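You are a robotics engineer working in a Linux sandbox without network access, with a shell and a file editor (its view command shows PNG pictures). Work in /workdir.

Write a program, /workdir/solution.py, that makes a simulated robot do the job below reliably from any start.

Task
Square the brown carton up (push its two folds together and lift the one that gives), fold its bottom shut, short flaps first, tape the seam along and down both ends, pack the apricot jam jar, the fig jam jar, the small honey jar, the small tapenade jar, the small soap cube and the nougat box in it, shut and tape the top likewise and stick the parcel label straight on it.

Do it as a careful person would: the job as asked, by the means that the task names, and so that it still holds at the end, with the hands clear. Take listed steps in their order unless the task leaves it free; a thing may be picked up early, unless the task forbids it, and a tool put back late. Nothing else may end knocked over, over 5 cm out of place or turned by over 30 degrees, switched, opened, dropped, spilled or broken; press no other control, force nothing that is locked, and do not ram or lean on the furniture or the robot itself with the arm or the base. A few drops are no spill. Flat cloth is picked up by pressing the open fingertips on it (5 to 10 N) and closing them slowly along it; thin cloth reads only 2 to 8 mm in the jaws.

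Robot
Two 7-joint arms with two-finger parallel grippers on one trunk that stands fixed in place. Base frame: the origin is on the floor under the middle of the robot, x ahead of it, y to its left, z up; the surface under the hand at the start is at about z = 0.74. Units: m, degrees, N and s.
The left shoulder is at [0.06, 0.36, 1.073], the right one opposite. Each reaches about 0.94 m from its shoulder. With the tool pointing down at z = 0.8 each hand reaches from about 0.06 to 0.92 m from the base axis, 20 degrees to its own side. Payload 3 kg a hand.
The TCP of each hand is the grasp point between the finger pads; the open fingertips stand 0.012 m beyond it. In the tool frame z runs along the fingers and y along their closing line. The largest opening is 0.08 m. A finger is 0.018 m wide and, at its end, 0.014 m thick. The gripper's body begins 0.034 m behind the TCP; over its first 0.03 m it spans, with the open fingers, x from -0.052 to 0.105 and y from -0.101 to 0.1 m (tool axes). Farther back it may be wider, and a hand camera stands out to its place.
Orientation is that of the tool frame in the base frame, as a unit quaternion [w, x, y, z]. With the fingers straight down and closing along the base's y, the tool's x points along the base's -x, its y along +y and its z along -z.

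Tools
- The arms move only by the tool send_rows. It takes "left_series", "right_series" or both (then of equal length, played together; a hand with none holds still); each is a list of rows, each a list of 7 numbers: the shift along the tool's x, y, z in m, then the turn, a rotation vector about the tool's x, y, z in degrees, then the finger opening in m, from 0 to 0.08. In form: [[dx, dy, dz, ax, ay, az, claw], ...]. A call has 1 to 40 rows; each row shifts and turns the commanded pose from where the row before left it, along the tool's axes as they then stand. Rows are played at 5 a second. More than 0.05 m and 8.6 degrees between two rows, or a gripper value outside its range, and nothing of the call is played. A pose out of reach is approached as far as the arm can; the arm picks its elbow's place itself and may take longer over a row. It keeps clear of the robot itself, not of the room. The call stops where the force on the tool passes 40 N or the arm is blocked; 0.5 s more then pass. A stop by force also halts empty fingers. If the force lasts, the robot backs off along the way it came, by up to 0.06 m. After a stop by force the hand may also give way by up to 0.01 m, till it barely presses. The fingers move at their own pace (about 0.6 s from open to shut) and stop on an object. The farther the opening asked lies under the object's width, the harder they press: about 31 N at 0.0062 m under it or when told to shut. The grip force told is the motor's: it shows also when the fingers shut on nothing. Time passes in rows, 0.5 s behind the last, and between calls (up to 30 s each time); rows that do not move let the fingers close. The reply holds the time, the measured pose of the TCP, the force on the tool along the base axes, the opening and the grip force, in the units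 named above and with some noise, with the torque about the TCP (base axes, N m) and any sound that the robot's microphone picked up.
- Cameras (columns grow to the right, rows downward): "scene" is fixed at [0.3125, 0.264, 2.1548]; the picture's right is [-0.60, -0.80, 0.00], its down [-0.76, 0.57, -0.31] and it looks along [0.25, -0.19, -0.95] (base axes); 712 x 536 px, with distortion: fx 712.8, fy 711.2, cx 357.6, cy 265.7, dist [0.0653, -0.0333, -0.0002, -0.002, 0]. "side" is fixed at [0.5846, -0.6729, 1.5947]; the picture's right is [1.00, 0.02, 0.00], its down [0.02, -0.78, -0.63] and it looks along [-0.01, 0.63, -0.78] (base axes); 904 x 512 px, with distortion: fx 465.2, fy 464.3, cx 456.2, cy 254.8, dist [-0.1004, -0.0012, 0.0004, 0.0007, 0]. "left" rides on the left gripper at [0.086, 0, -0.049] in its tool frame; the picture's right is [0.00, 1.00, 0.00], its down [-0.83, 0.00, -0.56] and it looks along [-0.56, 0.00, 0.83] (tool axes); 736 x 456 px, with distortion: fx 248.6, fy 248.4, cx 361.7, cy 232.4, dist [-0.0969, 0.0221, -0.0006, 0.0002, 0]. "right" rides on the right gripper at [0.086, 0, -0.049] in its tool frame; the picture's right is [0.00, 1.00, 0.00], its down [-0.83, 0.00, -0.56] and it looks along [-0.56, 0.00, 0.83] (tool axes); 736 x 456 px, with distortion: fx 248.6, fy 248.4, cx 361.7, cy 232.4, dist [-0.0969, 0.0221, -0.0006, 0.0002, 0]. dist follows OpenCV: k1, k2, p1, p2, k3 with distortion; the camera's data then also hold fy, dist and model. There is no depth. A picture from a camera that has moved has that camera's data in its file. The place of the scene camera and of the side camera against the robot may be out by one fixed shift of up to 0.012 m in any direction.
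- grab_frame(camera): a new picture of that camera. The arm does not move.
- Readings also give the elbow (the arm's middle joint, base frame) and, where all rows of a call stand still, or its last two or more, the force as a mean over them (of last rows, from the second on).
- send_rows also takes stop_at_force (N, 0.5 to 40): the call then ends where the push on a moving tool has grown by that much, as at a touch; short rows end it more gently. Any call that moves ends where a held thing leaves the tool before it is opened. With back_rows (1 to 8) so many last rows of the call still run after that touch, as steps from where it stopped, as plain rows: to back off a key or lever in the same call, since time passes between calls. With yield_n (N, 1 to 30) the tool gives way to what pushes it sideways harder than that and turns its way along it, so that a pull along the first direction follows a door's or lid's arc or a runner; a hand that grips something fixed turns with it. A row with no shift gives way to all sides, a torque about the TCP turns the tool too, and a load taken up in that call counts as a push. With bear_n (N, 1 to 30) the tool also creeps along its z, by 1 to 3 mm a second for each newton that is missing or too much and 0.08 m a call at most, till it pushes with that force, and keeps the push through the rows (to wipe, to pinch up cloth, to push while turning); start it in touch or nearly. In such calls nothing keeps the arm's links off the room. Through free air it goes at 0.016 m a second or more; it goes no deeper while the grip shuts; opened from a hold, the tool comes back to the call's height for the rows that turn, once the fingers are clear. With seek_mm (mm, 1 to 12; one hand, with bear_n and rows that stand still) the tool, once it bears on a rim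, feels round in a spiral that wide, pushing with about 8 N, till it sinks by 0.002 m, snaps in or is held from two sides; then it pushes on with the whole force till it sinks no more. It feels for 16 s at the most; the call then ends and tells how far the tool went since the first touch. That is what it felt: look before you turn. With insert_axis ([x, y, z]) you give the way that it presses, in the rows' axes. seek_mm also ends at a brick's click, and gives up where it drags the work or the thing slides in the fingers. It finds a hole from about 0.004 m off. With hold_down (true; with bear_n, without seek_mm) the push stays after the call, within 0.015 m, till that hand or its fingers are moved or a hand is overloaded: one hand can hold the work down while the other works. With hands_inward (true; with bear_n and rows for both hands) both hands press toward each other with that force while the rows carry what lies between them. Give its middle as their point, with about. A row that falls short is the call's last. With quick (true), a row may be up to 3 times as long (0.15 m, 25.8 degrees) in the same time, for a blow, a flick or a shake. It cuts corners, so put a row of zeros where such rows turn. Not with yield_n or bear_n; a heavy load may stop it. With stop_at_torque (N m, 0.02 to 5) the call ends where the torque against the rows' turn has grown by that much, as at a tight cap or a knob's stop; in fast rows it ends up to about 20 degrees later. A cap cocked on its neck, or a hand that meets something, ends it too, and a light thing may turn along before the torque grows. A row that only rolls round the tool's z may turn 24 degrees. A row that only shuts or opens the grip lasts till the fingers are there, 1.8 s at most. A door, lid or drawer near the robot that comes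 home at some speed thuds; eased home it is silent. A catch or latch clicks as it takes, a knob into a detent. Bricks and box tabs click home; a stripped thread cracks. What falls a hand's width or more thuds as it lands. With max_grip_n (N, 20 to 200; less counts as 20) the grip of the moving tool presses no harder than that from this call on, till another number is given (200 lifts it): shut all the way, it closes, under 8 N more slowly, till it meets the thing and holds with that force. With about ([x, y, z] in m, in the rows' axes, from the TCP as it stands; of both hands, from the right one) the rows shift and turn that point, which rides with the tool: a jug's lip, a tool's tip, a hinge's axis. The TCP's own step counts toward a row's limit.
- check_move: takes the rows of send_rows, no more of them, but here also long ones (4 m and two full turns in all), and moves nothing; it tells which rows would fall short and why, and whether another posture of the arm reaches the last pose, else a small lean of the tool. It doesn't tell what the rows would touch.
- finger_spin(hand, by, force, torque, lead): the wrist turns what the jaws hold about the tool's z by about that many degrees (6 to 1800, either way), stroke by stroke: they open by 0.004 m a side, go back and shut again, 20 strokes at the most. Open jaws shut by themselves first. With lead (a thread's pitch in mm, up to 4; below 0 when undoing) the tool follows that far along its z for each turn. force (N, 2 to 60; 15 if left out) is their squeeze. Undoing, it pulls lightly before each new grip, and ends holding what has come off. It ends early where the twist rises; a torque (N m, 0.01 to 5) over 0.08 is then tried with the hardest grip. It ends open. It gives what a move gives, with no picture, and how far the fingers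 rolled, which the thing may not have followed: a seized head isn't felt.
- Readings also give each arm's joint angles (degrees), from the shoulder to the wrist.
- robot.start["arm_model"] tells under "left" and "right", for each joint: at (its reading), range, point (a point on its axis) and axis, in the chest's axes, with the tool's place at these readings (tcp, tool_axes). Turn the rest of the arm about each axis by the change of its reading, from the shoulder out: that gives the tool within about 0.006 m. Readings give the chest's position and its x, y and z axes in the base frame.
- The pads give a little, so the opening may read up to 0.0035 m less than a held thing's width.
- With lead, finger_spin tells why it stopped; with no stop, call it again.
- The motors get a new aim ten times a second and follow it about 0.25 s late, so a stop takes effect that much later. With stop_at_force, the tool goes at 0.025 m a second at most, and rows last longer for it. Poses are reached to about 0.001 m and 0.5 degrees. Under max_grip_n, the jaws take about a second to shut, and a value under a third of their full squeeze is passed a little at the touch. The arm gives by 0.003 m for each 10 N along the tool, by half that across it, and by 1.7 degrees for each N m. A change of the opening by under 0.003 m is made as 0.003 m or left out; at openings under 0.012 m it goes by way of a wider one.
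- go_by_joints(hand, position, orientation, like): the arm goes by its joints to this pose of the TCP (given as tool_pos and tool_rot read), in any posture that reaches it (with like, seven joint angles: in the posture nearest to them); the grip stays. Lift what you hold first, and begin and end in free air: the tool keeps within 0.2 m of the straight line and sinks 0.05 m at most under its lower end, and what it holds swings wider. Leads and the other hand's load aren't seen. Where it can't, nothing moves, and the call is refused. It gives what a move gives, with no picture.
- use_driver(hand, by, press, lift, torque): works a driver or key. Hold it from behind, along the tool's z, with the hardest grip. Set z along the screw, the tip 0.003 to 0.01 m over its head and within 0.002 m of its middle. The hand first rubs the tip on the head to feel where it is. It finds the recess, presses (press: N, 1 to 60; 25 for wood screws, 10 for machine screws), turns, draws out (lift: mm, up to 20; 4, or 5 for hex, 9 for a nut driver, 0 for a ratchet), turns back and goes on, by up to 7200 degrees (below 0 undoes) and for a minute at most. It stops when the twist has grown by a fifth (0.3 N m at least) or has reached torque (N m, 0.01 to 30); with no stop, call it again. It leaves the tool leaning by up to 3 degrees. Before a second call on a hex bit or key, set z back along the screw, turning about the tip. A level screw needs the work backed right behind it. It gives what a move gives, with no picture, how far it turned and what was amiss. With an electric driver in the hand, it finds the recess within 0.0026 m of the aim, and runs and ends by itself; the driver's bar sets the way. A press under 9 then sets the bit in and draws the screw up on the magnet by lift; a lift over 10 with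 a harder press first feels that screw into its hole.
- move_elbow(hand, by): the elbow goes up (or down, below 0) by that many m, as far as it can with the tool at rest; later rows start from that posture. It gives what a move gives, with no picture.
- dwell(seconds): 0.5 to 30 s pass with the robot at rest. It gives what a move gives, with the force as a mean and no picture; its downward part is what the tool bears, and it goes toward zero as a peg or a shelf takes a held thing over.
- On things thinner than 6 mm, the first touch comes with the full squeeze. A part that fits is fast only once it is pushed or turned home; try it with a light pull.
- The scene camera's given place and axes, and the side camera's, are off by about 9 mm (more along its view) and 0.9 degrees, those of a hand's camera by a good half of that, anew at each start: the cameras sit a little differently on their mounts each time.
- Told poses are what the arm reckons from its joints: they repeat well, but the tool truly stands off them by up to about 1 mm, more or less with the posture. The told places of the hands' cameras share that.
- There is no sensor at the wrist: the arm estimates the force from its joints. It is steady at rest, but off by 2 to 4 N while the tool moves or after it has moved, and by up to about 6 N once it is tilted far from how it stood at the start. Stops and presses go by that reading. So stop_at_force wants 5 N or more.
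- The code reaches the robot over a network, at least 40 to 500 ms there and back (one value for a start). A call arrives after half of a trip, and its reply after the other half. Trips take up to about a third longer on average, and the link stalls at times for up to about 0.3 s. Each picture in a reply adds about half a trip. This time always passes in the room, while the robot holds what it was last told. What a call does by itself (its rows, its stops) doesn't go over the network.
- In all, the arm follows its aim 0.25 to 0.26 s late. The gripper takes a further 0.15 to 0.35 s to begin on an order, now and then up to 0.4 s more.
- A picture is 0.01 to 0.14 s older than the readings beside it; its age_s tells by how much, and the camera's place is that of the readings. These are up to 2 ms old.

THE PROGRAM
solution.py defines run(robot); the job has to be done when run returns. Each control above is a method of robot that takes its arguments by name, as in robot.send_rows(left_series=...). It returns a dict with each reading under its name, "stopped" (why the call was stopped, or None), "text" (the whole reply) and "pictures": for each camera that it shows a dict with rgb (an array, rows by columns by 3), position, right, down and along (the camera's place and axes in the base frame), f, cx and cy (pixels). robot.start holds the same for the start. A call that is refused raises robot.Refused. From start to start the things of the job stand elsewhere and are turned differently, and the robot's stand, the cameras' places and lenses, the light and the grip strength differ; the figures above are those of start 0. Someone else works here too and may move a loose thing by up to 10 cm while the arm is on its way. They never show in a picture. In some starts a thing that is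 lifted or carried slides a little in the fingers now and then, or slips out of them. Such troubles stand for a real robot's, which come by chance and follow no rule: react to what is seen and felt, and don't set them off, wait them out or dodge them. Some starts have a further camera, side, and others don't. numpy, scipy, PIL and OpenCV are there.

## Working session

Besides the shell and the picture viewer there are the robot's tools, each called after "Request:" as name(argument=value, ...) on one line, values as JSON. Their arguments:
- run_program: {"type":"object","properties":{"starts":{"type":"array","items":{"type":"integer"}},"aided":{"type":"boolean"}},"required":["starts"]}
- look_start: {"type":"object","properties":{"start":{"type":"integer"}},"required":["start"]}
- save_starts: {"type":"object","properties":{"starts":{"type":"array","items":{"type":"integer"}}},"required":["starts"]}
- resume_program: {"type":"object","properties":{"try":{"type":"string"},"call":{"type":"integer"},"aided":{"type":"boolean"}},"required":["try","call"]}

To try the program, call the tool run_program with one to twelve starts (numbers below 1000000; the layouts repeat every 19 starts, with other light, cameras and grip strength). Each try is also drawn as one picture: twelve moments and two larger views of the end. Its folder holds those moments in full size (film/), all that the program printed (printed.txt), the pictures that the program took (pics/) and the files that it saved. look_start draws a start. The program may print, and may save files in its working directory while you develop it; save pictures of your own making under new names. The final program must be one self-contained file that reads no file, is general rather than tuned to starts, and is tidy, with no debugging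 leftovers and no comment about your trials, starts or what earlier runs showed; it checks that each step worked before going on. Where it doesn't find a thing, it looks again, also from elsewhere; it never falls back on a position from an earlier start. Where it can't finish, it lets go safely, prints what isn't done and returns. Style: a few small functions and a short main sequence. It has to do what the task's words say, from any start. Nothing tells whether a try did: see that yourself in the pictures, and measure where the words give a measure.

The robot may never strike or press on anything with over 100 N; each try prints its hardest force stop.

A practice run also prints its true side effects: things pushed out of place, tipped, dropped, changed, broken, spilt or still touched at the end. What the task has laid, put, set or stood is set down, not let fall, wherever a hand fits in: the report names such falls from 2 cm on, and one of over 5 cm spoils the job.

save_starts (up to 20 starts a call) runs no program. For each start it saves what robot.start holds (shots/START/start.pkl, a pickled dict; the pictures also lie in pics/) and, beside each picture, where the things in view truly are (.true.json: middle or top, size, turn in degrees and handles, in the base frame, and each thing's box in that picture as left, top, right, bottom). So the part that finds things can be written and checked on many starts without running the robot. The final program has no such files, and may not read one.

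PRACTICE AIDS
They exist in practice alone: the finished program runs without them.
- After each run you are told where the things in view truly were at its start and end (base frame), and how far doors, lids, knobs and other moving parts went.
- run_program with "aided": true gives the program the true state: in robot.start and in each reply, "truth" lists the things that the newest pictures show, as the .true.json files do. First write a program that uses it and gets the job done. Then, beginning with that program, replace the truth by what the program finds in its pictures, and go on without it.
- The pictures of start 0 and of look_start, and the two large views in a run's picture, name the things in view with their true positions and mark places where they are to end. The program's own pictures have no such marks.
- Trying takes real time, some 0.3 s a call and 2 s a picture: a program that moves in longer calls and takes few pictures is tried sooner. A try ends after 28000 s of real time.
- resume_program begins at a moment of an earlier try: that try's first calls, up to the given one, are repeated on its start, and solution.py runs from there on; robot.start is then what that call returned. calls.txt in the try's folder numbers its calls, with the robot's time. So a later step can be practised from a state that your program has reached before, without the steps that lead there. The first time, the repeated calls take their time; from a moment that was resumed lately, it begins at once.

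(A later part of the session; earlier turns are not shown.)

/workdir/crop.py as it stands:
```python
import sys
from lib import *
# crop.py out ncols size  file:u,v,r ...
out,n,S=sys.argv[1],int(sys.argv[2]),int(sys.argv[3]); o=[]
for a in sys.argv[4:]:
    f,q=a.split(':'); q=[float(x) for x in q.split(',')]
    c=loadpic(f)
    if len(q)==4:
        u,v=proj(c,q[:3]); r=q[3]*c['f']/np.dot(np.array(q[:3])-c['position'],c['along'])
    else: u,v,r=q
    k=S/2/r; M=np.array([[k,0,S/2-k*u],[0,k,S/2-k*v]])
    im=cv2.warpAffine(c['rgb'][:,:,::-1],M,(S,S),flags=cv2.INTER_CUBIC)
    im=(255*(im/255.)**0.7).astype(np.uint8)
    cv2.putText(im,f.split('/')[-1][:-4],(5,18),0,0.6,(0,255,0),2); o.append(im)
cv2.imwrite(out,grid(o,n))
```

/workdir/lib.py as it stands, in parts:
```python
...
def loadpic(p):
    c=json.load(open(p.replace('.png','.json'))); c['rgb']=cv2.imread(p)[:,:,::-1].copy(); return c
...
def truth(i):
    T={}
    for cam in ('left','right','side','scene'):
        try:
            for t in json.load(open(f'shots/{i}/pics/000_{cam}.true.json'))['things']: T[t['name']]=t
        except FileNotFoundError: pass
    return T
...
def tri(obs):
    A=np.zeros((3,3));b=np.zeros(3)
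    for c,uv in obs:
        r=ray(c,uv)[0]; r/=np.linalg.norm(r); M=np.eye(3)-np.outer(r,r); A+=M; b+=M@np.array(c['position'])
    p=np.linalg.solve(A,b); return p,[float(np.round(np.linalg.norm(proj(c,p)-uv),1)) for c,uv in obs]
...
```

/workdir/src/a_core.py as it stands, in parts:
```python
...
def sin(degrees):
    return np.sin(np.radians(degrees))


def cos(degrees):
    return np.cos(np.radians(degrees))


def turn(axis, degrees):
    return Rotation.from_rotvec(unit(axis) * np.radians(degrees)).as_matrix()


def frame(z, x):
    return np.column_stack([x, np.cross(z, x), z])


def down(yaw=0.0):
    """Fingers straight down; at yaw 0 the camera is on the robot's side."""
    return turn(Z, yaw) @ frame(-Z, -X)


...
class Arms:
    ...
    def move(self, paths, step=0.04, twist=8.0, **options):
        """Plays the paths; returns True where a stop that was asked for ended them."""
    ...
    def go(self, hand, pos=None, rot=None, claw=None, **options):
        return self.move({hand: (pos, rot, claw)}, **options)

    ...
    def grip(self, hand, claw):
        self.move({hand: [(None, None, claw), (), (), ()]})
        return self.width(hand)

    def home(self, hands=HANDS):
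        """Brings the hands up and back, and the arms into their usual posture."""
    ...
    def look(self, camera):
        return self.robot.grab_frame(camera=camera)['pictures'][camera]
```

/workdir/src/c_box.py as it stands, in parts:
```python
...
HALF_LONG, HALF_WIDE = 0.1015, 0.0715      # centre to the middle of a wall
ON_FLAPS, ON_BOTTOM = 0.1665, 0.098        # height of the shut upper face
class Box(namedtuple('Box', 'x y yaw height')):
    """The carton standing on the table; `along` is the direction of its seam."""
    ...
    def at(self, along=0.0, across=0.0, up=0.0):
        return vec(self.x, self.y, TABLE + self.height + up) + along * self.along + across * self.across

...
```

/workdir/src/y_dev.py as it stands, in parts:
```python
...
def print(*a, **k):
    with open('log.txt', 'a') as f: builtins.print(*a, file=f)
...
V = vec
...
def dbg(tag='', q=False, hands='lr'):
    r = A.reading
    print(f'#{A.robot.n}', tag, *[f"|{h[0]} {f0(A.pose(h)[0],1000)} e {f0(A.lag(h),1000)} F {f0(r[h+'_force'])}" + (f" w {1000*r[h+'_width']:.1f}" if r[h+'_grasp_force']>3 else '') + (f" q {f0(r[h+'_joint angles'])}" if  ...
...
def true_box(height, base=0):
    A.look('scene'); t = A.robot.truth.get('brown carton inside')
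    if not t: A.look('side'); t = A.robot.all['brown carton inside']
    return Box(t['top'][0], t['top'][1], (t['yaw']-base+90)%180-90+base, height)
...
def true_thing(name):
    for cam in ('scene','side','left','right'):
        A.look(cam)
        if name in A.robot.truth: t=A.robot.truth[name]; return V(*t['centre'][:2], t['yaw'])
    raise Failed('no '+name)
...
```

Request:
resume_program(try="034_start13", call=289, aided=true)

```text
start 13: the program ran to its end; ended at 620 s after 31 calls; force stops 0; side effects: none; picture: runs/036_start13/film.png
truly, at the start (base frame, m): brown carton middle [0.579, 0.154, 0.741], turned -90.0 degrees; apricot jam jar middle [0.694, 0.478, 0.774], turned -47.0 degrees; brown carton inside top [0.537, 0.154, 0.813], turned -90.0 degrees; fig jam jar middle [0.75, 0.419, 0.774], turned -47.0 degrees; small honey jar middle [0.756, 0.537, 0.774], turned -47.0 degrees; small tapenade jar middle [0.812, 0.477, 0.774], turned -47.0 degrees; small soap cube middle [0.632, 0.42, 0.767], turned -47.0 degrees; nougat box middle [0.688, 0.36, 0.765], turned -47.0 degrees; parcel label middle [0.64, -0.364, 0.815], turned -76.0 degrees; brown carton back top flap middle [0.663, 0.015, 0.75], turned to 0.0 degrees (shut 90.0, open 0.0); brown carton back wall middle [0.58, 0.014, 0.75], turned to 178.0 degrees (shut 90.0, open 0.0); goods tray middle [0.722, 0.449, 0.748], turned -47.0 degrees; green tape gun middle [0.619, -0.202, 0.769], turned -2.0 degrees; brown carton back bottom flap middle [0.497, 0.013, 0.75], turned to 0.0 degrees (shut 90.0, open 0.0); brown carton front top flap middle [0.662, 0.155, 0.741], turned to 0.0 degrees (shut 90.0, open 0.0); brown carton left bottom flap middle [0.499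, 0.183, 0.747], turned to 0.0 degrees (shut 90.0, open 0.0)
truly, at the end (base frame, m): brown carton middle [0.573, 0.113, 0.789], turned 0.0 degrees; parcel label middle [0.64, -0.364, 0.815], turned -76.0 degrees; brown carton left top flap middle [0.507, 0.042, 0.833], turned to 90.0 degrees (shut 90.0, open 0.0); brown carton left wall middle [0.471, 0.042, 0.789], turned to 89.7 degrees (shut 90.0, open 0.0); brown carton back top flap middle [0.573, 0.005, 0.836], turned to 90.2 degrees (shut 90.0, open 0.0); brown carton front top flap middle [0.573, 0.077, 0.836], turned to 90.3 degrees (shut 90.0, open 0.0); brown carton back wall middle [0.573, -0.03, 0.789], turned to 90.2 degrees (shut 90.0, open 0.0); brown carton right top flap middle [0.639, 0.041, 0.833], turned to 90.0 degrees (shut 90.0, open 0.0); brown carton right wall middle [0.675, 0.041, 0.789], turned to 89.8 degrees (shut 90.0, open 0.0); green tape gun middle [0.621, -0.198, 0.769], turned -2.0 degrees; label feeder middle [0.665, -0.358, 0.777], turned -76.0 degrees
truly, parts that move: brown carton back top flap turns from 90 (shut) to 0 (open) degrees: 0 at the start, 0 to 90.3 on the way, 90.2 at the end; brown carton back wall turns from 90 (shut) to 0 (open) degrees: 178 at the start, 90.2 to 178 on the way, 90.2 at the end; brown carton back bottom flap turns from 90 (shut) to 0 (open) degrees: 0 at the start, 0 to 0 on the way, 0 at the end; brown carton front top flap turns from 90 (shut) to 0 (open) degrees: 0 at the start, 0 to 90.3 on the way, 90.3 at the end; brown carton left bottom flap turns from 90 (shut) to 0 (open) degrees: 0 at the start, 0 to 0 on the way, 0 at the end; brown carton left top flap turns from 90 (shut) to 0 (open) degrees: 90 at the start, 90 to 90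 on the way, 90 at the end; brown carton left wall turns from 90 (shut) to 0 (open) degrees: 89.7 at the start, 89.7 to 89.8 on the way, 89.7 at the end; brown carton right top flap turns from 90 (shut) to 0 (open) degrees: 90 at the start, 90 to 90 on the way, 90 at the end
```

```bash
cd /workdir; ./L 150; P=$(ls -d runs/* | tail -1)/pics; python crop.py v/b.png 2 500 $(ls $P/*side.png|tail -1):0.6,0.041,0.82,0.17  $(ls $P/*left.png|tail -1):360,280,130
```

```text
runs/036_start13 09:52:35
#291 ('roll', [.131, -.042, -10.0], '16,26,5', '-21,3,39') |r 772,44,976 e 2,3,0 F 2,-1,-4 w 21.9 | th 90 BT:90 FT:90 LT:90 RT:90 t90
#292 ('roll', [.125, -.042, -10.0], '7,17,-4', '-20,17,38') |r 766,43,975 e 1,2,-1 F 1,-1,-3 w 21.9 | th 90 BT:90 FT:90 LT:90 RT:90 t90
#293 ('roll', [.11, -.042, -10.0], '46,17,-12', '-12,-33,45') |r 751,43,975 e 2,2,-0 F 5,-1,-4 w 21.9 | th 90 BT:90 FT:90 LT:90 RT:90 t90
 NOTE 294 ['heard: rip']
#294 ('roll', [.1084, -.042, -10.0], '56,13,-20', '-5,-58,48') |r 750,43,974 e 2,2,-1 F 6,0,-4 w 21.9 | th 90 BT:90 FT:90 LT:90 RT:90 t90
 NOTE 295 ['heard: rip']
#295 ('roll', [.1078, -.002, -10.0], '61,8,-24', '-27,-61,22') |r 749,42,1014 e 2,1,-1 F 5,-0,-4 w 21.9 | th 90 BT:90 FT:90 LT:90 RT:90 t90
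#296 ('roll', [.1018, .014, -10.0], '-1,24,-8', '-34,8,49') |r 742,44,1030 e 1,3,-1 F 2,-0,-2 w 21.9 | th 90 BT:90 FT:90 LT:90 RT:90 t90
 NOTE 297 ['heard: rip']
#297 ('roll', [.0938, .01, -10.0], '-14,28,20', '1,50,41') |r 733,44,1029 e 0,3,1 F 3,-0,2 w 21.9 | th 90 BT:90 FT:90 LT:90 RT:90 t90
 NOTE 298 ['heard: rip, rip']
#298 ('roll', [.033, .0094, -5.0], '-20,32,25', '3,40,36') |r 657,44,1033 e 1,3,2 F 3,-1,6 w 21.9 | th 90 BT:90 FT:90 LT:90 RT:90 t90
#299 flank |l 552,103,852 e -1,1,7 F -4,0,21 |r 657,44,1033 e 0,2,2 F 2,-1,4 w 21.9 | th 90 BT:90 FT:90 LT:90 RT:90 t90
 NOTE 300 ['heard: rip, rip, rip, rip, rip']
 NOTE 301 ['heard: rip']
#301 ('roll', [-.0942, .0084, 55.0], '12,15,23', '-21,-15,40') |r 344,43,983 e -0,2,1 F 2,-2,0 w 21.9 | th 90 BT:90 FT:90 LT:90 RT:90 t90
#302 ('roll', [-.1252, -.005, 60.0], '-10,24,-6', '-31,31,58') |r 302,44,957 e -0,2,0 F 2,-1,-3 w 21.9 | th 90 BT:90 FT:90 LT:90 RT:90 t90
 NOTE 303 ['heard: rip']
#303 ('roll', [-.1142, -.005, 60.0], '-17,24,-18', '-18,83,15') |r 312,43,956 e -0,2,-0 F -4,-2,-5 w 21.9 | th 90 BT:90 FT:90 LT:90 RT:90 t90
#304 ('roll', [-.11, -.005, 60.0], '-56,24,-29', '-19,115,23') |r 314,43,957 e -3,2,0 F -6,-0,-4 w 21.9 | th 90 BT:90 FT:90 LT:90 RT:90 t90
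 NOTE 305 ['heard: rip']
#305 ('roll', [-.1097, -.042, 60.0], '-58,16,-46', '-34,108,22') |r 315,43,918 e -3,2,-1 F -5,-1,-3 w 21.9 | th 90 BT:90 FT:90 LT:90 RT:90 t90
#306 ('roll', [-.1117, -.042, 50.0], '-34,14,-27', '-21,69,28') |r 338,43,942 e -1,2,-1 F -2,-1,-5 w 21.9 | th 90 BT:90 FT:90 LT:90 RT:90 t90
#307 ('roll', [-.1117, -.042, 44.0], '-32,28,-16', '-58,97,25') |r 354,44,955 e -1,3,-0 F -3,-1,-2 w 21.9 | th 90 BT:90 FT:90 LT:90 RT:90 t90
 NOTE 308 ['heard: snap']
#308 ('roll', [-.1117, -.042, 40.0], '-48,19,-22', '-7,111,12') |r 365,44,962 e -2,2,-0 F -6,2,-5 w 21.9 | th 90 BT:90 FT:90 LT:90 RT:90 t90
#309 ('roll', [-.1117, -.042, 36.0], '-64,19,-24', '-24,136,37') |r 376,43,968 e -2,2,-0 F -6,-2,-2 w 21.9 | th 90 BT:90 FT:90 LT:90 RT:90 t90
#310 ('roll', [-.1797, .03, 20.0], '14,24,1', '-30,7,9') |r 361,43,1056 e 0,2,-0 F 0,-1,-4 w 21.9 | th 90 BT:90 FT:90 LT:90 RT:90 t90
#317 posture left |l 450,280,1080 e 0,0,0 F -2,0,-1 q -6,-28,16,144,8,63,4 |r 451,-277,1080 e 1,3,0 F 0,1,-0 q -20,-30,29,144,16,64,-1 | th 90 BT:90 F
#320 |l 372,41,938 e -0,-0,0 F 2,1,-0 |r 451,-277,1080 e 1,3,0 F 1,1,-2 | th 90 BT:90 FT:90 LT:90 RT:90 t90
```

View /workdir/v/b.png

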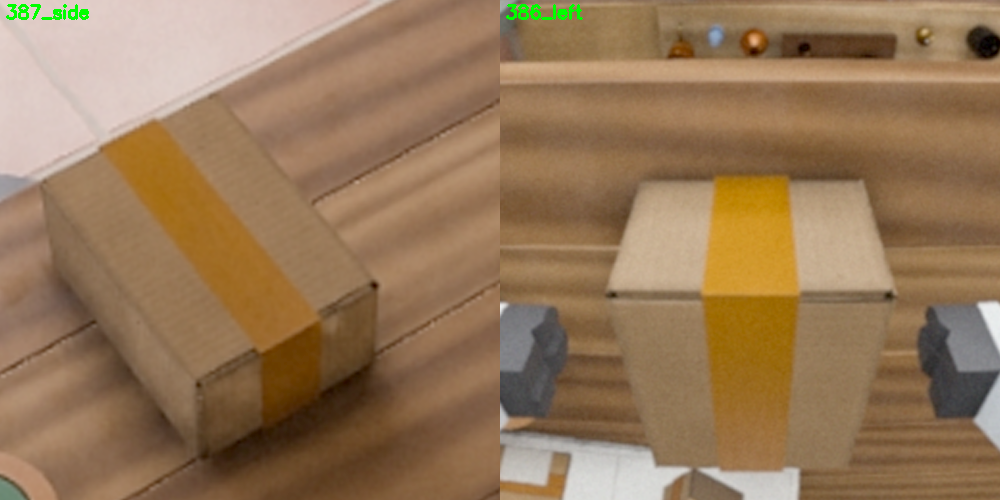

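```bash
cd /workdir; python crop.py v/b.png 3 500 runs/002_start0/pics/014_right.png:368,228,228 runs/003_start0/pics/017_right.png:150,290,150 runs/034_start13/pics/386_right.png:362,270,85 runs/034_start13/pics/388_right.png:362,275,85 runs/034_start13/pics/389_side.png:0.64,-0.36,0.8,0.1 runs/034_start13/pics/377_left.png:110,345,70
```

```text
(no output)
```

View /workdir/v/b.png

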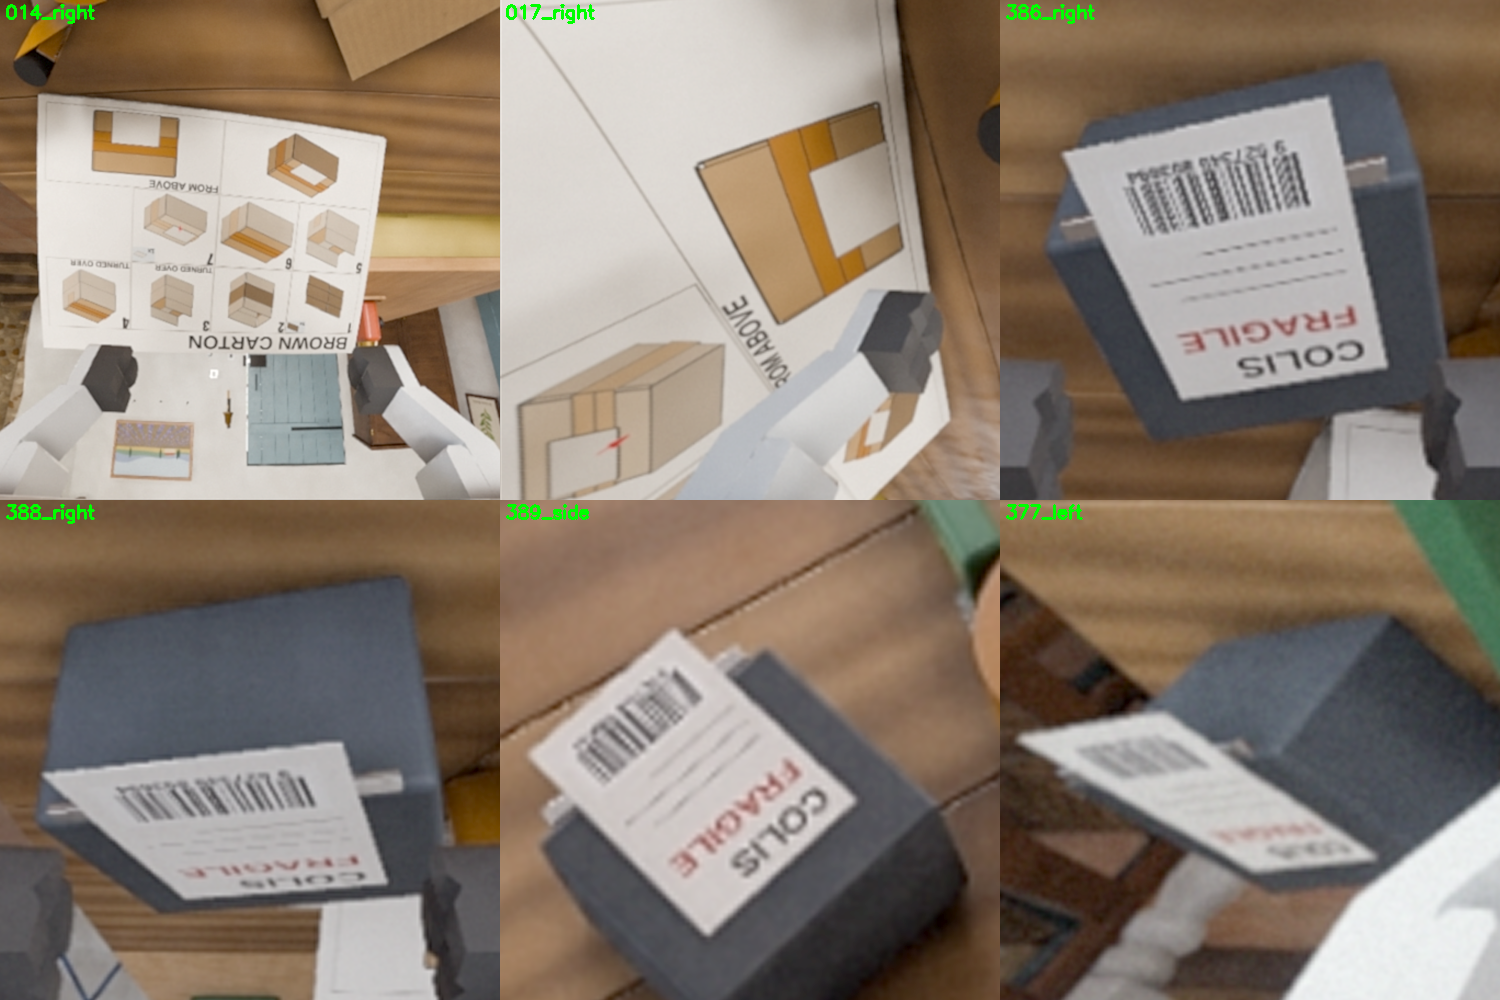

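```bash
cd /workdir; python - <<'E'
from lib import *
P='runs/034_start13/pics/'
a,b=loadpic(P+'386_right.png'),loadpic(P+'388_right.png')
A=lambda u,v:(362+(u-1250)*85/250,270+(v-250)*85/250); B=lambda u,v:(362+(u-250)*85/250,275+(v-750)*85/250)
c=np.array([0.64,-0.364,0]); t=np.radians(14); u=np.array([np.cos(t),np.sin(t),0]); v=np.array([-u[1],u[0],0])
for n,p,q in (('lab near R',(1062,152),(42,773)),('lab near L',(1329,96),(342,742)),('lab far R',(1181,399),(185,899)),('lab far L',(1388,368),(388,884)),('plate L',(1385,157),(402,772)),('plate R',(1061,222),(47,805)),('feeder topL',(1420,178),(440,790))):
    x,e=tri([(a,A(*p)),(b,B(*q))]); print(n,np.round([(x-c)@u,(x-c)@v,x[2]],4),e)
print(truth(13)['label feeder'])
E
cat > e.py <<'E'
CALL0=320
def experiment(a):
    a.home(); box=true_box(ON_BOTTOM); t=true_thing('parcel label'); print(box,t)
    u=turn(Z,t[2]+90)@X; v=np.cross(Z,u)
    def rot(p,u=u): return frame(u*cos(p)-Z*sin(p), np.cross(u,Z))
    def lab(tag):
        a.look('right'); a.look('side'); l=a.robot.truth.get('parcel label'); dbg((tag,l and (l['centre'],l['size'],l['yaw'],l['tilt'])),1,'r')
    tip=V(t[0],t[1],0.816)-0.038*u; R=rot(36); g=tip-0.012*R[:,2]
    a.move({'right':[(g-0.05*u+0.15*Z,rot(90),0.04),(g-0.05*u+0.05*Z,R),(g-0.04*u+0.004*Z,)]})
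    a.go('right',g,step=0.008); lab('at')
    a.grip('right',0.0); lab('pinched')
    a.go('right',g+0.02*Z+0.005*u,step=0.004); lab('up2')
    a.go('right',g+0.05*Z+0.015*u,step=0.005); lab('up5')
    a.go('right',g+0.12*Z+0.02*u,step=0.008); lab('up12')
    a.go('right',box.at(-0.03,0.028,0.13),rot(50,box.along),step=0.02); lab('over')
    a.go('left',box.at(-0.02,0.2,0.16),down(-90)); a.look('left')
E
./B
```

```text
lab near R [-0.0591 -0.0393  0.8129] [0.1, 0.1]
lab near L [-0.0595  0.0372  0.8133] [0.1, 0.1]
lab far R [ 0.0547 -0.0386  0.8145] [0.2, 0.2]
lab far L [0.056  0.0377 0.814 ] [0.1, 0.1]
plate L [-0.0344  0.0493  0.8112] [0.0, 0.1]
plate R [-0.0329 -0.0514  0.8101] [0.3, 0.3]
feeder topL [-0.0265  0.0581  0.8139] [0.2, 0.3]Traceback (most recent call last):
  File "<stdin>", line 8, in <module>
KeyError: 'label feeder'
```

Request:
resume_program(try="036_start13", call=320, aided=true)

```text
start 13: the program crashed; ended at 624 s after 3 calls; force stops 0; side effects: none; picture: runs/037_start13/film.png
truly, at the start (base frame, m): brown carton middle [0.579, 0.154, 0.741], turned -90.0 degrees; apricot jam jar middle [0.694, 0.478, 0.774], turned -47.0 degrees; brown carton inside top [0.537, 0.154, 0.813], turned -90.0 degrees; fig jam jar middle [0.75, 0.419, 0.774], turned -47.0 degrees; small honey jar middle [0.756, 0.537, 0.774], turned -47.0 degrees; small tapenade jar middle [0.812, 0.477, 0.774], turned -47.0 degrees; small soap cube middle [0.632, 0.42, 0.767], turned -47.0 degrees; nougat box middle [0.688, 0.36, 0.765], turned -47.0 degrees; parcel label middle [0.64, -0.364, 0.815], turned -76.0 degrees; brown carton back top flap middle [0.663, 0.015, 0.75], turned to 0.0 degrees (shut 90.0, open 0.0); brown carton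 back wall middle [0.58, 0.014, 0.75], turned to 178.0 degrees (shut 90.0, open 0.0); goods tray middle [0.722, 0.449, 0.748], turned -47.0 degrees; green tape gun middle [0.619, -0.202, 0.769], turned -2.0 degrees; brown carton back bottom flap middle [0.497, 0.013, 0.75], turned to 0.0 degrees (shut 90.0, open 0.0); brown carton front top flap middle [0.662, 0.155, 0.741], turned to 0.0 degrees (shut 90.0, open 0.0); brown carton left bottom flap middle [0.499, 0.183, 0.747], turned to 0.0 degrees (shut 90.0, open 0.0)
truly, at the end (base frame, m): brown carton middle [0.573, 0.113, 0.789], turned 0.0 degrees; nougat box middle [0.574, 0.078, 0.763], turned -90.0 degrees; parcel label middle [0.64, -0.364, 0.815], turned -76.0 degrees; brown carton front top flap middle [0.573, 0.077, 0.836], turned to 90.3 degrees (shut 90.0, open 0.0); brown carton left top flap middle [0.507, 0.042, 0.833], turned to 90.0 degrees (shut 90.0, open 0.0); brown carton left wall middle [0.471, 0.042, 0.789], turned to 89.7 degrees (shut 90.0, open 0.0); green tape gun middle [0.621, -0.198, 0.769], turned -2.0 degrees; label feeder middle [0.665, -0.358, 0.777], turned -76.0 degrees; brown carton back top flap middle [0.573, 0.005, 0.836], turned to 90.2 degrees (shut 90.0, open 0.0); brown carton right top flap middle [0.639, 0.041, 0.833], turned to 90.0 degrees (shut 90.0, open 0.0); brown carton back wall middle [0.573, -0.03, 0.789], turned to 90.2 degrees (shut 90.0, open 0.0); brown carton right wall middle [0.675, 0.041, 0.789], turned to 89.8 degrees (shut 90.0, open 0.0)
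truly, parts that move: brown carton back top flap turns from 90 (shut) to 0 (open) degrees: 0 at the start, 0 to 90.3 on the way, 90.2 at the end; brown carton back wall turns from 90 (shut) to 0 (open) degrees: 178 at the start, 90.2 to 178 on the way, 90.2 at the end; brown carton back bottom flap turns from 90 (shut) to 0 (open) degrees: 0 at the start, 0 to 0 on the way, 0 at the end; brown carton front top flap turns from 90 (shut) to 0 (open) degrees: 0 at the start, 0 to 90.3 on the way, 90.3 at the end; brown carton left bottom flap turns from 90 (shut) to 0 (open) degrees: 0 at the start, 0 to 0 on the way, 0 at the end; brown carton left top flap turns from 90 (shut) to 0 (open) degrees: 90 at the start, 90 to 90 on the way, 90 at the end; brown carton left wall turns from 90 (shut) to 0 (open) degrees: 89.7 at the start, 89.7 to 89.8 on the way, 89.7 at the end; brown carton right top flap turns from 90 (shut) to 0 (open) degrees: 90 at the start, 90 to 90 on the way, 90 at the end
Traceback (most recent call last):
  File "solution.py", line 498, in run
    try: experiment(A)
         ~~~~~~~~~~^^^
  File "solution.py", line 557, in experiment
    a.home(); box=true_box(ON_BOTTOM); t=true_thing('parcel label'); print(box,t)
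                  ~~~~~~~~^^^^^^^^^^^
  File "solution.py", line 493, in true_box
    if not t: A.look('side'); t = A.robot.all['brown carton inside']
                                  ~~~~~~~~~~~^^^^^^^^^^^^^^^^^^^^^^^
KeyError: 'brown carton inside'
```

```bash
cd /workdir; ./L 250; P=$(ls -d runs/* | tail -1)/pics; python crop.py v/b.png 4 380 $(for f in $(ls $P/*right.png|tail -6); do echo $f:400,300,150; done) $(for f in $(ls $P/*side.png|tail -6|head -5); do echo $f:0.62,-0.36,0.86,0.12; done)  $(ls $P/*side.png|tail -1):0.57,0.05,0.92,0.14
```

```text
runs/037_start13 09:58:48ls: cannot access 'runs/037_start13/pics/*right.png': No such file or directory
```

View /workdir/v/b.png

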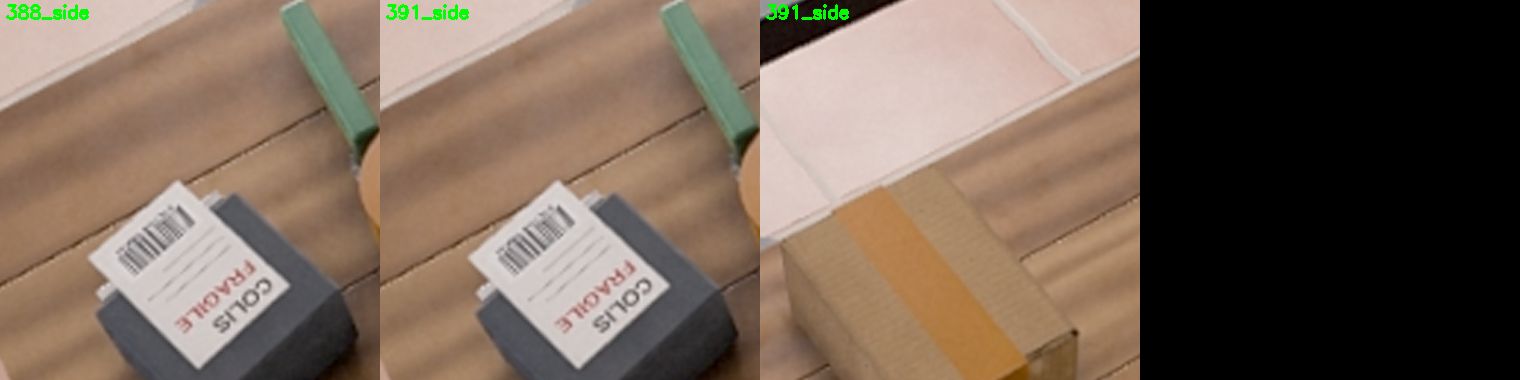

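```bash
cd /workdir; python - <<'E'
s=open('src/y_dev.py').read()
s=s.replace("""    if not t: A.look('side'); t = A.robot.all['brown carton inside']
""","""    if not t:
        T = A.robot.truth
        for n in ('brown carton', 'brown carton back wall'):
            if n in T and 'yaw' in T.get('brown carton', {}):
                b = Box(*T['brown carton']['centre'][:2], (T['brown carton']['yaw']-base+90)%180-90+base, height)
                other = [V(*t['centre']) for k, t in T.items() if 'flap' in k]
                s = np.sign(np.mean([(o - b.at()) @ b.across for o in other]))
                return Box(*b.at(0, s*HALF_WIDE)[:2], b.yaw, height)
        A.look('side'); t = A.robot.all['brown carton inside']
""")
open('src/y_dev.py','w').write(s)
E
sed -i 's/-0.038\*u/-0.041*u/' e.py; ./B
```

```text
(no output)
```

Request:
resume_program(try="036_start13", call=320, aided=true)

```text
start 13: the program ran to its end; ended at 652 s after 24 calls; force stops 0; side effects: pc label is still touched; picture: runs/038_start13/film.png
truly, at the start (base frame, m): brown carton middle [0.579, 0.154, 0.741], turned -90.0 degrees; apricot jam jar middle [0.694, 0.478, 0.774], turned -47.0 degrees; brown carton inside top [0.537, 0.154, 0.813], turned -90.0 degrees; fig jam jar middle [0.75, 0.419, 0.774], turned -47.0 degrees; small honey jar middle [0.756, 0.537, 0.774], turned -47.0 degrees; small tapenade jar middle [0.812, 0.477, 0.774], turned -47.0 degrees; small soap cube middle [0.632, 0.42, 0.767], turned -47.0 degrees; nougat box middle [0.688, 0.36, 0.765], turned -47.0 degrees; parcel label middle [0.64, -0.364, 0.815], turned -76.0 degrees; brown carton back top flap middle [0.663, 0.015, 0.75], turned to 0.0 degrees (shut 90.0, open 0.0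); brown carton back wall middle [0.58, 0.014, 0.75], turned to 178.0 degrees (shut 90.0, open 0.0); goods tray middle [0.722, 0.449, 0.748], turned -47.0 degrees; green tape gun middle [0.619, -0.202, 0.769], turned -2.0 degrees; brown carton back bottom flap middle [0.497, 0.013, 0.75], turned to 0.0 degrees (shut 90.0, open 0.0); brown carton front top flap middle [0.662, 0.155, 0.741], turned to 0.0 degrees (shut 90.0, open 0.0); brown carton left bottom flap middle [0.499, 0.183, 0.747], turned to 0.0 degrees (shut 90.0, open 0.0)
truly, at the end (base frame, m): brown carton middle [0.573, 0.113, 0.789], turned 0.0 degrees; parcel label middle [0.573, 0.068, 0.922], turned -90.0 degrees; brown carton front top flap middle [0.573, 0.077, 0.836], turned to 90.3 degrees (shut 90.0, open 0.0); brown carton left top flap middle [0.507, 0.042, 0.833], turned to 90.0 degrees (shut 90.0, open 0.0); brown carton back top flap middle [0.573, 0.005, 0.836], turned to 90.2 degrees (shut 90.0, open 0.0); brown carton right top flap middle [0.639, 0.041, 0.833], turned to 90.0 degrees (shut 90.0, open 0.0); brown carton left wall middle [0.471, 0.042, 0.789], turned to 89.7 degrees (shut 90.0, open 0.0); brown carton back wall middle [0.573, -0.03, 0.789], turned to 90.2 degrees (shut 90.0, open 0.0); brown carton right wall middle [0.675, 0.041, 0.789], turned to 89.8 degrees (shut 90.0, open 0.0); green tape gun middle [0.621, -0.198, 0.769], turned -2.0 degrees; goods tray middle [0.722, 0.449, 0.748], turned -47.0 degrees
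truly, parts that move: brown carton back top flap turns from 90 (shut) to 0 (open) degrees: 0 at the start, 0 to 90.2 on the way, 90.2 at the end; brown carton back wall turns from 90 (shut) to 0 (open) degrees: 178 at the start, 90.2 to 178 on the way, 90.2 at the end; brown carton back bottom flap turns from 90 (shut) to 0 (open) degrees: 0 at the start, 0 to 90 on the way, 90 at the end; brown carton front top flap turns from 90 (shut) to 0 (open) degrees: 0 at the start, 0 to 90.3 on the way, 90.3 at the end; brown carton left bottom flap turns from 90 (shut) to 0 (open) degrees: 0 at the start, 0 to 0 on the way, 0 at the end; brown carton left top flap turns from 90 (shut) to 0 (open) degrees: 90 at the start, 90 to 90 on the way, 90 at the end; brown carton left wall turns from 90 (shut) to 0 (open) degrees: 89.7 at the start, 89.7 to 89.7 on the way, 89.7 at the end; brown carton right top flap turns from 90 (shut) to 0 (open) degrees: 90 at the start, 90 to 90 on the way, 90 at the end
```

```bash
cd /workdir; ./L 250; P=$(ls -d runs/* | tail -1)/pics; python crop.py v/b.png 4 380 $(for f in $(ls $P/*right.png|tail -6); do echo $f:400,300,150; done) $(for f in $(ls $P/*side.png|tail -6|head -5); do echo $f:0.62,-0.36,0.86,0.12; done)  $(ls $P/*side.png|tail -1):0.57,0.05,0.92,0.14
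```

```text
runs/038_start13 10:02:30
Box(x=np.float64(0.573), y=np.float64(0.04150000000000001), yaw=0.0, height=0.098) [ .64 -.364 -76. ]
#327 ('at', ([.64, -.364, .815], [.076, .114, .0], -76.0, 0)) |r 590,-376,823 e -1,1,-0 F 0,-0,-1 q 87,-82,-114,135,-157,28,-20 | th 90 BB:90 BT:90 FT:90 LT:90 RT:90 t90
#330 ('pinched', ([.642, -.363, .822], [.076, .114, .0], -76.0, 0)) |r 589,-376,830 e -2,1,7 F -2,-1,19 w 2.4 q 86,-83,-114,136,-158,28,-20 | th 90 BB:90 BT:90 FT:90 LT:90 RT:90 t90
#333 ('up2', ([.647, -.362, .829], [.076, .114, .0], -76.0, 9)) |r 595,-374,844 e -1,1,0 F 0,1,-0 w .3 q 88,-80,-112,136,-154,28,-20 | th 90 BB:90 BT:90 FT:90 LT:90 RT:90 t90
#336 ('up5', ([.652, -.362, .844], [.076, .114, .0], -76.0, 32)) |r 605,-372,873 e -1,0,0 F 1,1,0 w .3 q 88,-77,-108,136,-148,28,-21 | th 90 BT:90 FT:90 LT:90 RT:90 t90
#339 ('up12', ([.649, -.363, .903], [.076, .114, .0], -76.0, 48)) |r 609,-371,943 e -1,0,-0 F -0,1,1 w .3 q 86,-69,-101,138,-136,26,-24 | th 90 BB:90 BT:90 FT:90 LT:90 RT:90 t90
#342 ('over', ([.573, .068, .922], [.076, .114, .0], -90.0, 59)) |r 542,70,969 e -1,0,1 F -0,3,0 w .3 q 157,-65,-93,119,-109,80,11 | th 90 BT:90 FT:90 LT:90 RT:90 t90
```

View /workdir/v/b.png

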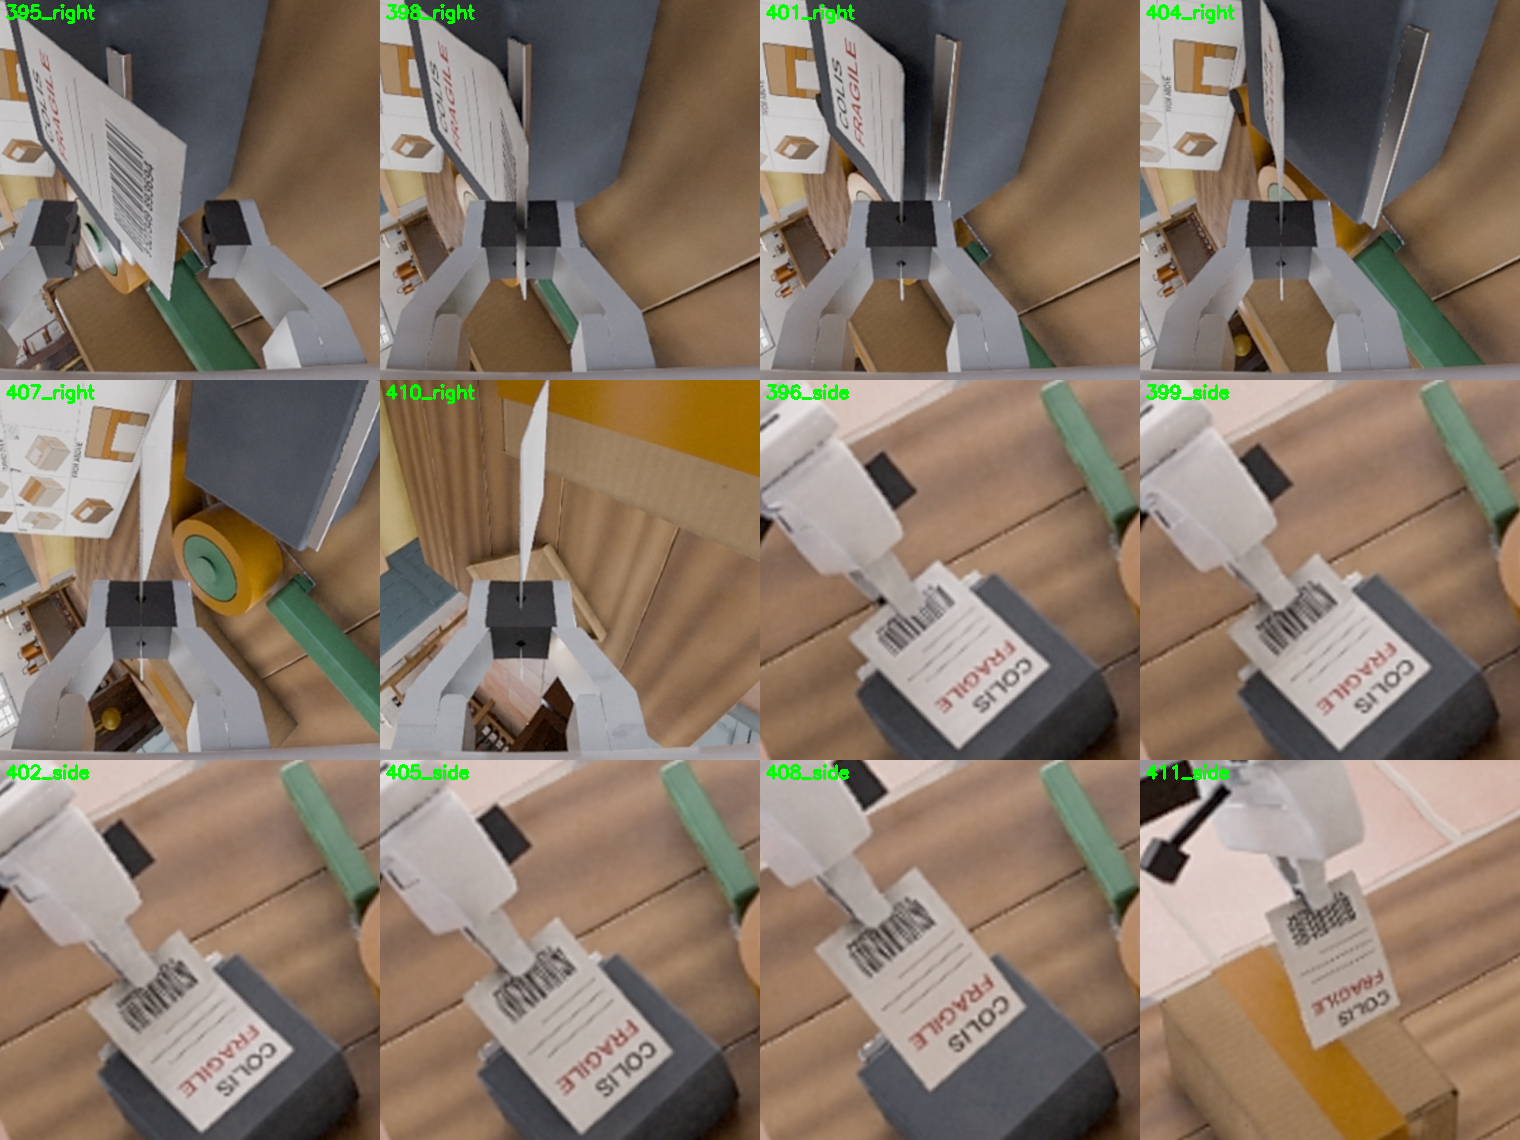

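```bash
cd /workdir; cat > e.py <<'E'
CALL0=320
def experiment(a):
    a.home(); box=true_box(ON_BOTTOM); t=true_thing('parcel label'); print(box,t)
    u=turn(Z,t[2]+90)@X
    def rot(p,u=u): return frame(u*cos(p)-Z*sin(p), np.cross(u,Z))
    def lab(tag):
        a.look('right'); a.look('side'); l=a.robot.truth.get('parcel label'); dbg((tag,l and (l['centre'],l['yaw'],l['tilt']),a.reading['right_elbow']),1,'r')
    R=rot(45); g=V(t[0],t[1],0.8155)-0.03*u-0.021*R[:,2]
    a.move({'right':[(g-0.05*u+0.15*Z,rot(90),0.06),(g-0.05*R[:,2],R)]})
    a.go('right',g,step=0.01)
    a.grip('right',0.0); dbg('pinched',1,'r')
    a.move({'right':[(g+0.05*Z+0.018*u,),(g+0.13*Z+0.025*u,)]},0.008)
    R=rot(50,box.along)
    def hold(al,up,claw=0.0): return (box.at(al,0.028,up)-0.012*R[:,2],R,claw)
    a.move({'right':hold(0.0,0.11)},0.02); lab('over')
    a.move({'right':hold(0.0,0.078)},0.006); lab('touch')
    a.move({'right':[hold(-0.016,0.06),hold(-0.028,0.04)]},0.005); lab('half')
    a.move({'right':[hold(-0.036,0.018)]},0.005); lab('down')
    a.move({'right':[hold(-0.036,0.02,0.016),(),(),()]},0.005); lab('open')
    a.move({'right':[hold(-0.05,0.02,0.016)]},0.004); lab('back1')
    a.move({'right':[hold(-0.075,0.03,0.016)]},0.004); lab('back2')
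E
./B
```

```text
(no output)
```

Request:
resume_program(try="036_start13", call=320, aided=true)

```text
start 13: the program ran to its end; ended at 633 s after 8 calls; force stops 1, the hardest at 40 N; side effects: pc label is still touched; picture: runs/039_start13/film.png
truly, at the start (base frame, m): brown carton middle [0.579, 0.154, 0.741], turned -90.0 degrees; apricot jam jar middle [0.694, 0.478, 0.774], turned -47.0 degrees; brown carton inside top [0.537, 0.154, 0.813], turned -90.0 degrees; fig jam jar middle [0.75, 0.419, 0.774], turned -47.0 degrees; small honey jar middle [0.756, 0.537, 0.774], turned -47.0 degrees; small tapenade jar middle [0.812, 0.477, 0.774], turned -47.0 degrees; small soap cube middle [0.632, 0.42, 0.767], turned -47.0 degrees; nougat box middle [0.688, 0.36, 0.765], turned -47.0 degrees; parcel label middle [0.64, -0.364, 0.815], turned -76.0 degrees; brown carton back top flap middle [0.663, 0.015, 0.75], turned to 0.0 degrees (shut 90.0, open 0.0); brown carton back wall middle [0.58, 0.014, 0.75], turned to 178.0 degrees (shut 90.0, open 0.0); goods tray middle [0.722, 0.449, 0.748], turned -47.0 degrees; green tape gun middle [0.619, -0.202, 0.769], turned -2.0 degrees; brown carton back bottom flap middle [0.497, 0.013, 0.75], turned to 0.0 degrees (shut 90.0, open 0.0); brown carton front top flap middle [0.662, 0.155, 0.741], turned to 0.0 degrees (shut 90.0, open 0.0); brown carton left bottom flap middle [0.499, 0.183, 0.747], turned to 0.0 degrees (shut 90.0, open 0.0)
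truly, at the end (base frame, m): brown carton middle [0.573, 0.113, 0.789], turned 0.0 degrees; parcel label middle [0.636, -0.365, 0.84], turned -76.0 degrees; label feeder middle [0.666, -0.357, 0.777], turned -76.0 degrees; green tape gun middle [0.621, -0.198, 0.769], turned -2.0 degrees; brown carton front top flap middle [0.573, 0.077, 0.836], turned to 90.3 degrees (shut 90.0, open 0.0); brown carton left top flap middle [0.507, 0.042, 0.833], turned to 90.0 degrees (shut 90.0, open 0.0); brown carton back wall middle [0.573, -0.03, 0.789], turned to 90.2 degrees (shut 90.0, open 0.0); brown carton left wall middle [0.471, 0.042, 0.789], turned to 89.7 degrees (shut 90.0, open 0.0); brown carton back top flap middle [0.573, 0.005, 0.836], turned to 90.2 degrees (shut 90.0, open 0.0); brown carton right top flap middle [0.639, 0.041, 0.833], turned to 90.0 degrees (shut 90.0, open 0.0); brown carton back bottom flap middle [0.573, 0.005, 0.741], turned to 90.0 degrees (shut 90.0, open 0.0); carton leaflet middle [0.947, -0.13, 0.873], turned -101.0 degrees; brown carton right wall middle [0.675, 0.041, 0.789], turned to 89.8 degrees (shut 90.0, open 0.0)
truly, parts that move: brown carton back top flap turns from 90 (shut) to 0 (open) degrees: 0 at the start, 0 to 90.2 on the way, 90.2 at the end; brown carton back wall turns from 90 (shut) to 0 (open) degrees: 178 at the start, 90.2 to 178 on the way, 90.2 at the end; brown carton back bottom flap turns from 90 (shut) to 0 (open) degrees: 0 at the start, 0 to 90 on the way, 90 at the end; brown carton front top flap turns from 90 (shut) to 0 (open) degrees: 0 at the start, 0 to 90.3 on the way, 90.3 at the end; brown carton left bottom flap turns from 90 (shut) to 0 (open) degrees: 0 at the start, 0 to 0 on the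 way, 0 at the end; brown carton left top flap turns from 90 (shut) to 0 (open) degrees: 90 at the start, 90 to 90 on the way, 90 at the end; brown carton left wall turns from 90 (shut) to 0 (open) degrees: 89.7 at the start, 89.7 to 89.7 on the way, 89.7 at the end; brown carton right top flap turns from 90 (shut) to 0 (open) degrees: 90 at the start, 90 to 90 on the way, 90 at the end
```

```bash
cd /workdir; ./L 200; P=$(ls -d runs/* | tail -1)/pics; python crop.py v/b.png 6 260 $(for f in $(ls $P/*right.png|tail -6); do echo $f:340,240,170; done) $(for f in $(ls $P/*side.png|tail -6); do echo $f:0.57,0.06,0.86,0.11; done) 
```

```text
runs/039_start13 10:05:38
Box(x=np.float64(0.573), y=np.float64(0.04150000000000001), yaw=0.0, height=0.098) [ .64 -.364 -76. ]
 STOP 326 stopped in row 2 (right hand): the force on the tool passed its limit 
FAILED stopped in row 2 (right hand): the force on the tool passed its limit at 40 N (the readings are from after the stop); the commanded pose is now the measured one
#326 abort |l 451,279,1080 e 1,-1,-0 F -1,1,-1 q -4,-28,15,144,8,63,6 |r 597,-373,839 e 0,0,0 F 3,1,4 w .3 q 92,-71,-112,134,-142,28,-22 | th 90 BT:90 FT:90 LT:90 RT:90 t90ls: cannot access 'runs/039_start13/pics/*right.png': No such file or directory
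```

View /workdir/v/b.png

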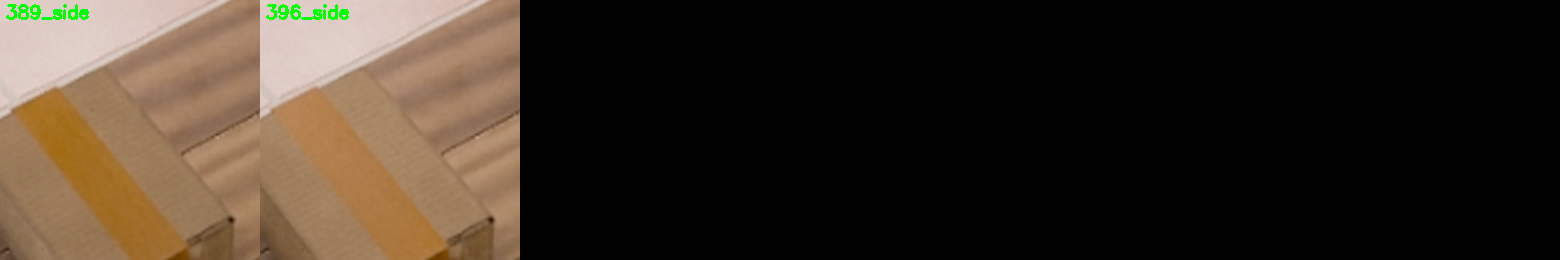

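```bash
cd /workdir; P=$(ls -d runs/* | tail -1); ls $P/film; tail -9 $P/calls.txt; python crop.py v/b.png 2 500 $P/pics/396_side.png:0.62,-0.36,0.83,0.1 $(ls $P/pics/*scene.png | tail -1):0.62,-0.36,0.83,0.1; python crop.py v/a.png 2 700 runs/038*/pics/395_right.png:380,260,130 runs/038*/pics/404_right.png:420,260,130
```

```text
00_620s.png
01_620s.png
02_623s.png
03_623s.png
04_623s.png
05_623s.png
06_623s.png
07_633s.png
08_633s.png
09_633s.png
10_633s.png
11_633s.png
320 620.1 s grab_frame
321 623.1 s send_rows
322 623.2 s grab_frame
323 623.4 s grab_frame
324 629.8 s send_rows
325 631.4 s send_rows
326 633.0 s send_rows
327 633.1 s grab_frame
328 633.3 s grab_frameTraceback (most recent call last):
  File "/workdir/crop.py", line 7, in <module>
    c=loadpic(f)
  File "/workdir/lib.py", line 20, in loadpic
    c=json.load(open(p.replace('.png','.json'))); c['rgb']=cv2.imread(p)[:,:,::-1].copy(); return c
                ~~~~^^^^^^^^^^^^^^^^^^^^^^^^^^^
FileNotFoundError: [Errno 2] No such file or directory: 'runs/038*/pics/395_right.json'
```

View /workdir/v/b.png

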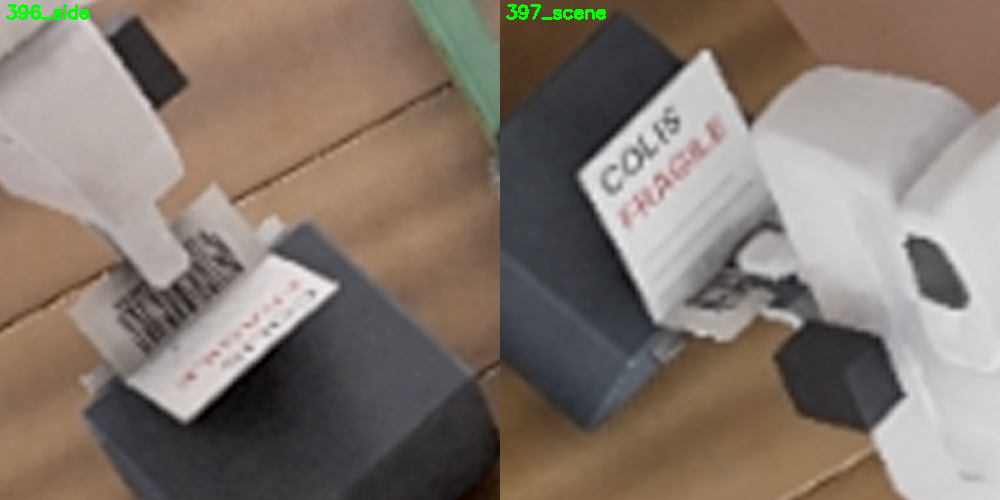

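```bash
cd /workdir; python - <<'E'
s=open('e.py').read()
s=s.replace("R=rot(45); g=V(t[0],t[1],0.8155)-0.03*u-0.021*R[:,2]","R=rot(33); g=V(t[0],t[1],0.8175)-0.019*u-0.032*R[:,2]")
s=s.replace("(g-0.05*R[:,2],R)]","(g-0.05*R[:,2],R,0.06)]").replace("dbg('pinched',1,'r')","lab('pinched')")
s=s.replace("hold(-0.036,0.018)","hold(-0.031,0.02)").replace("hold(-0.036,0.02,","hold(-0.031,0.022,")
open('e.py','w').write(s)
E
./B
```

```text
(no output)
```

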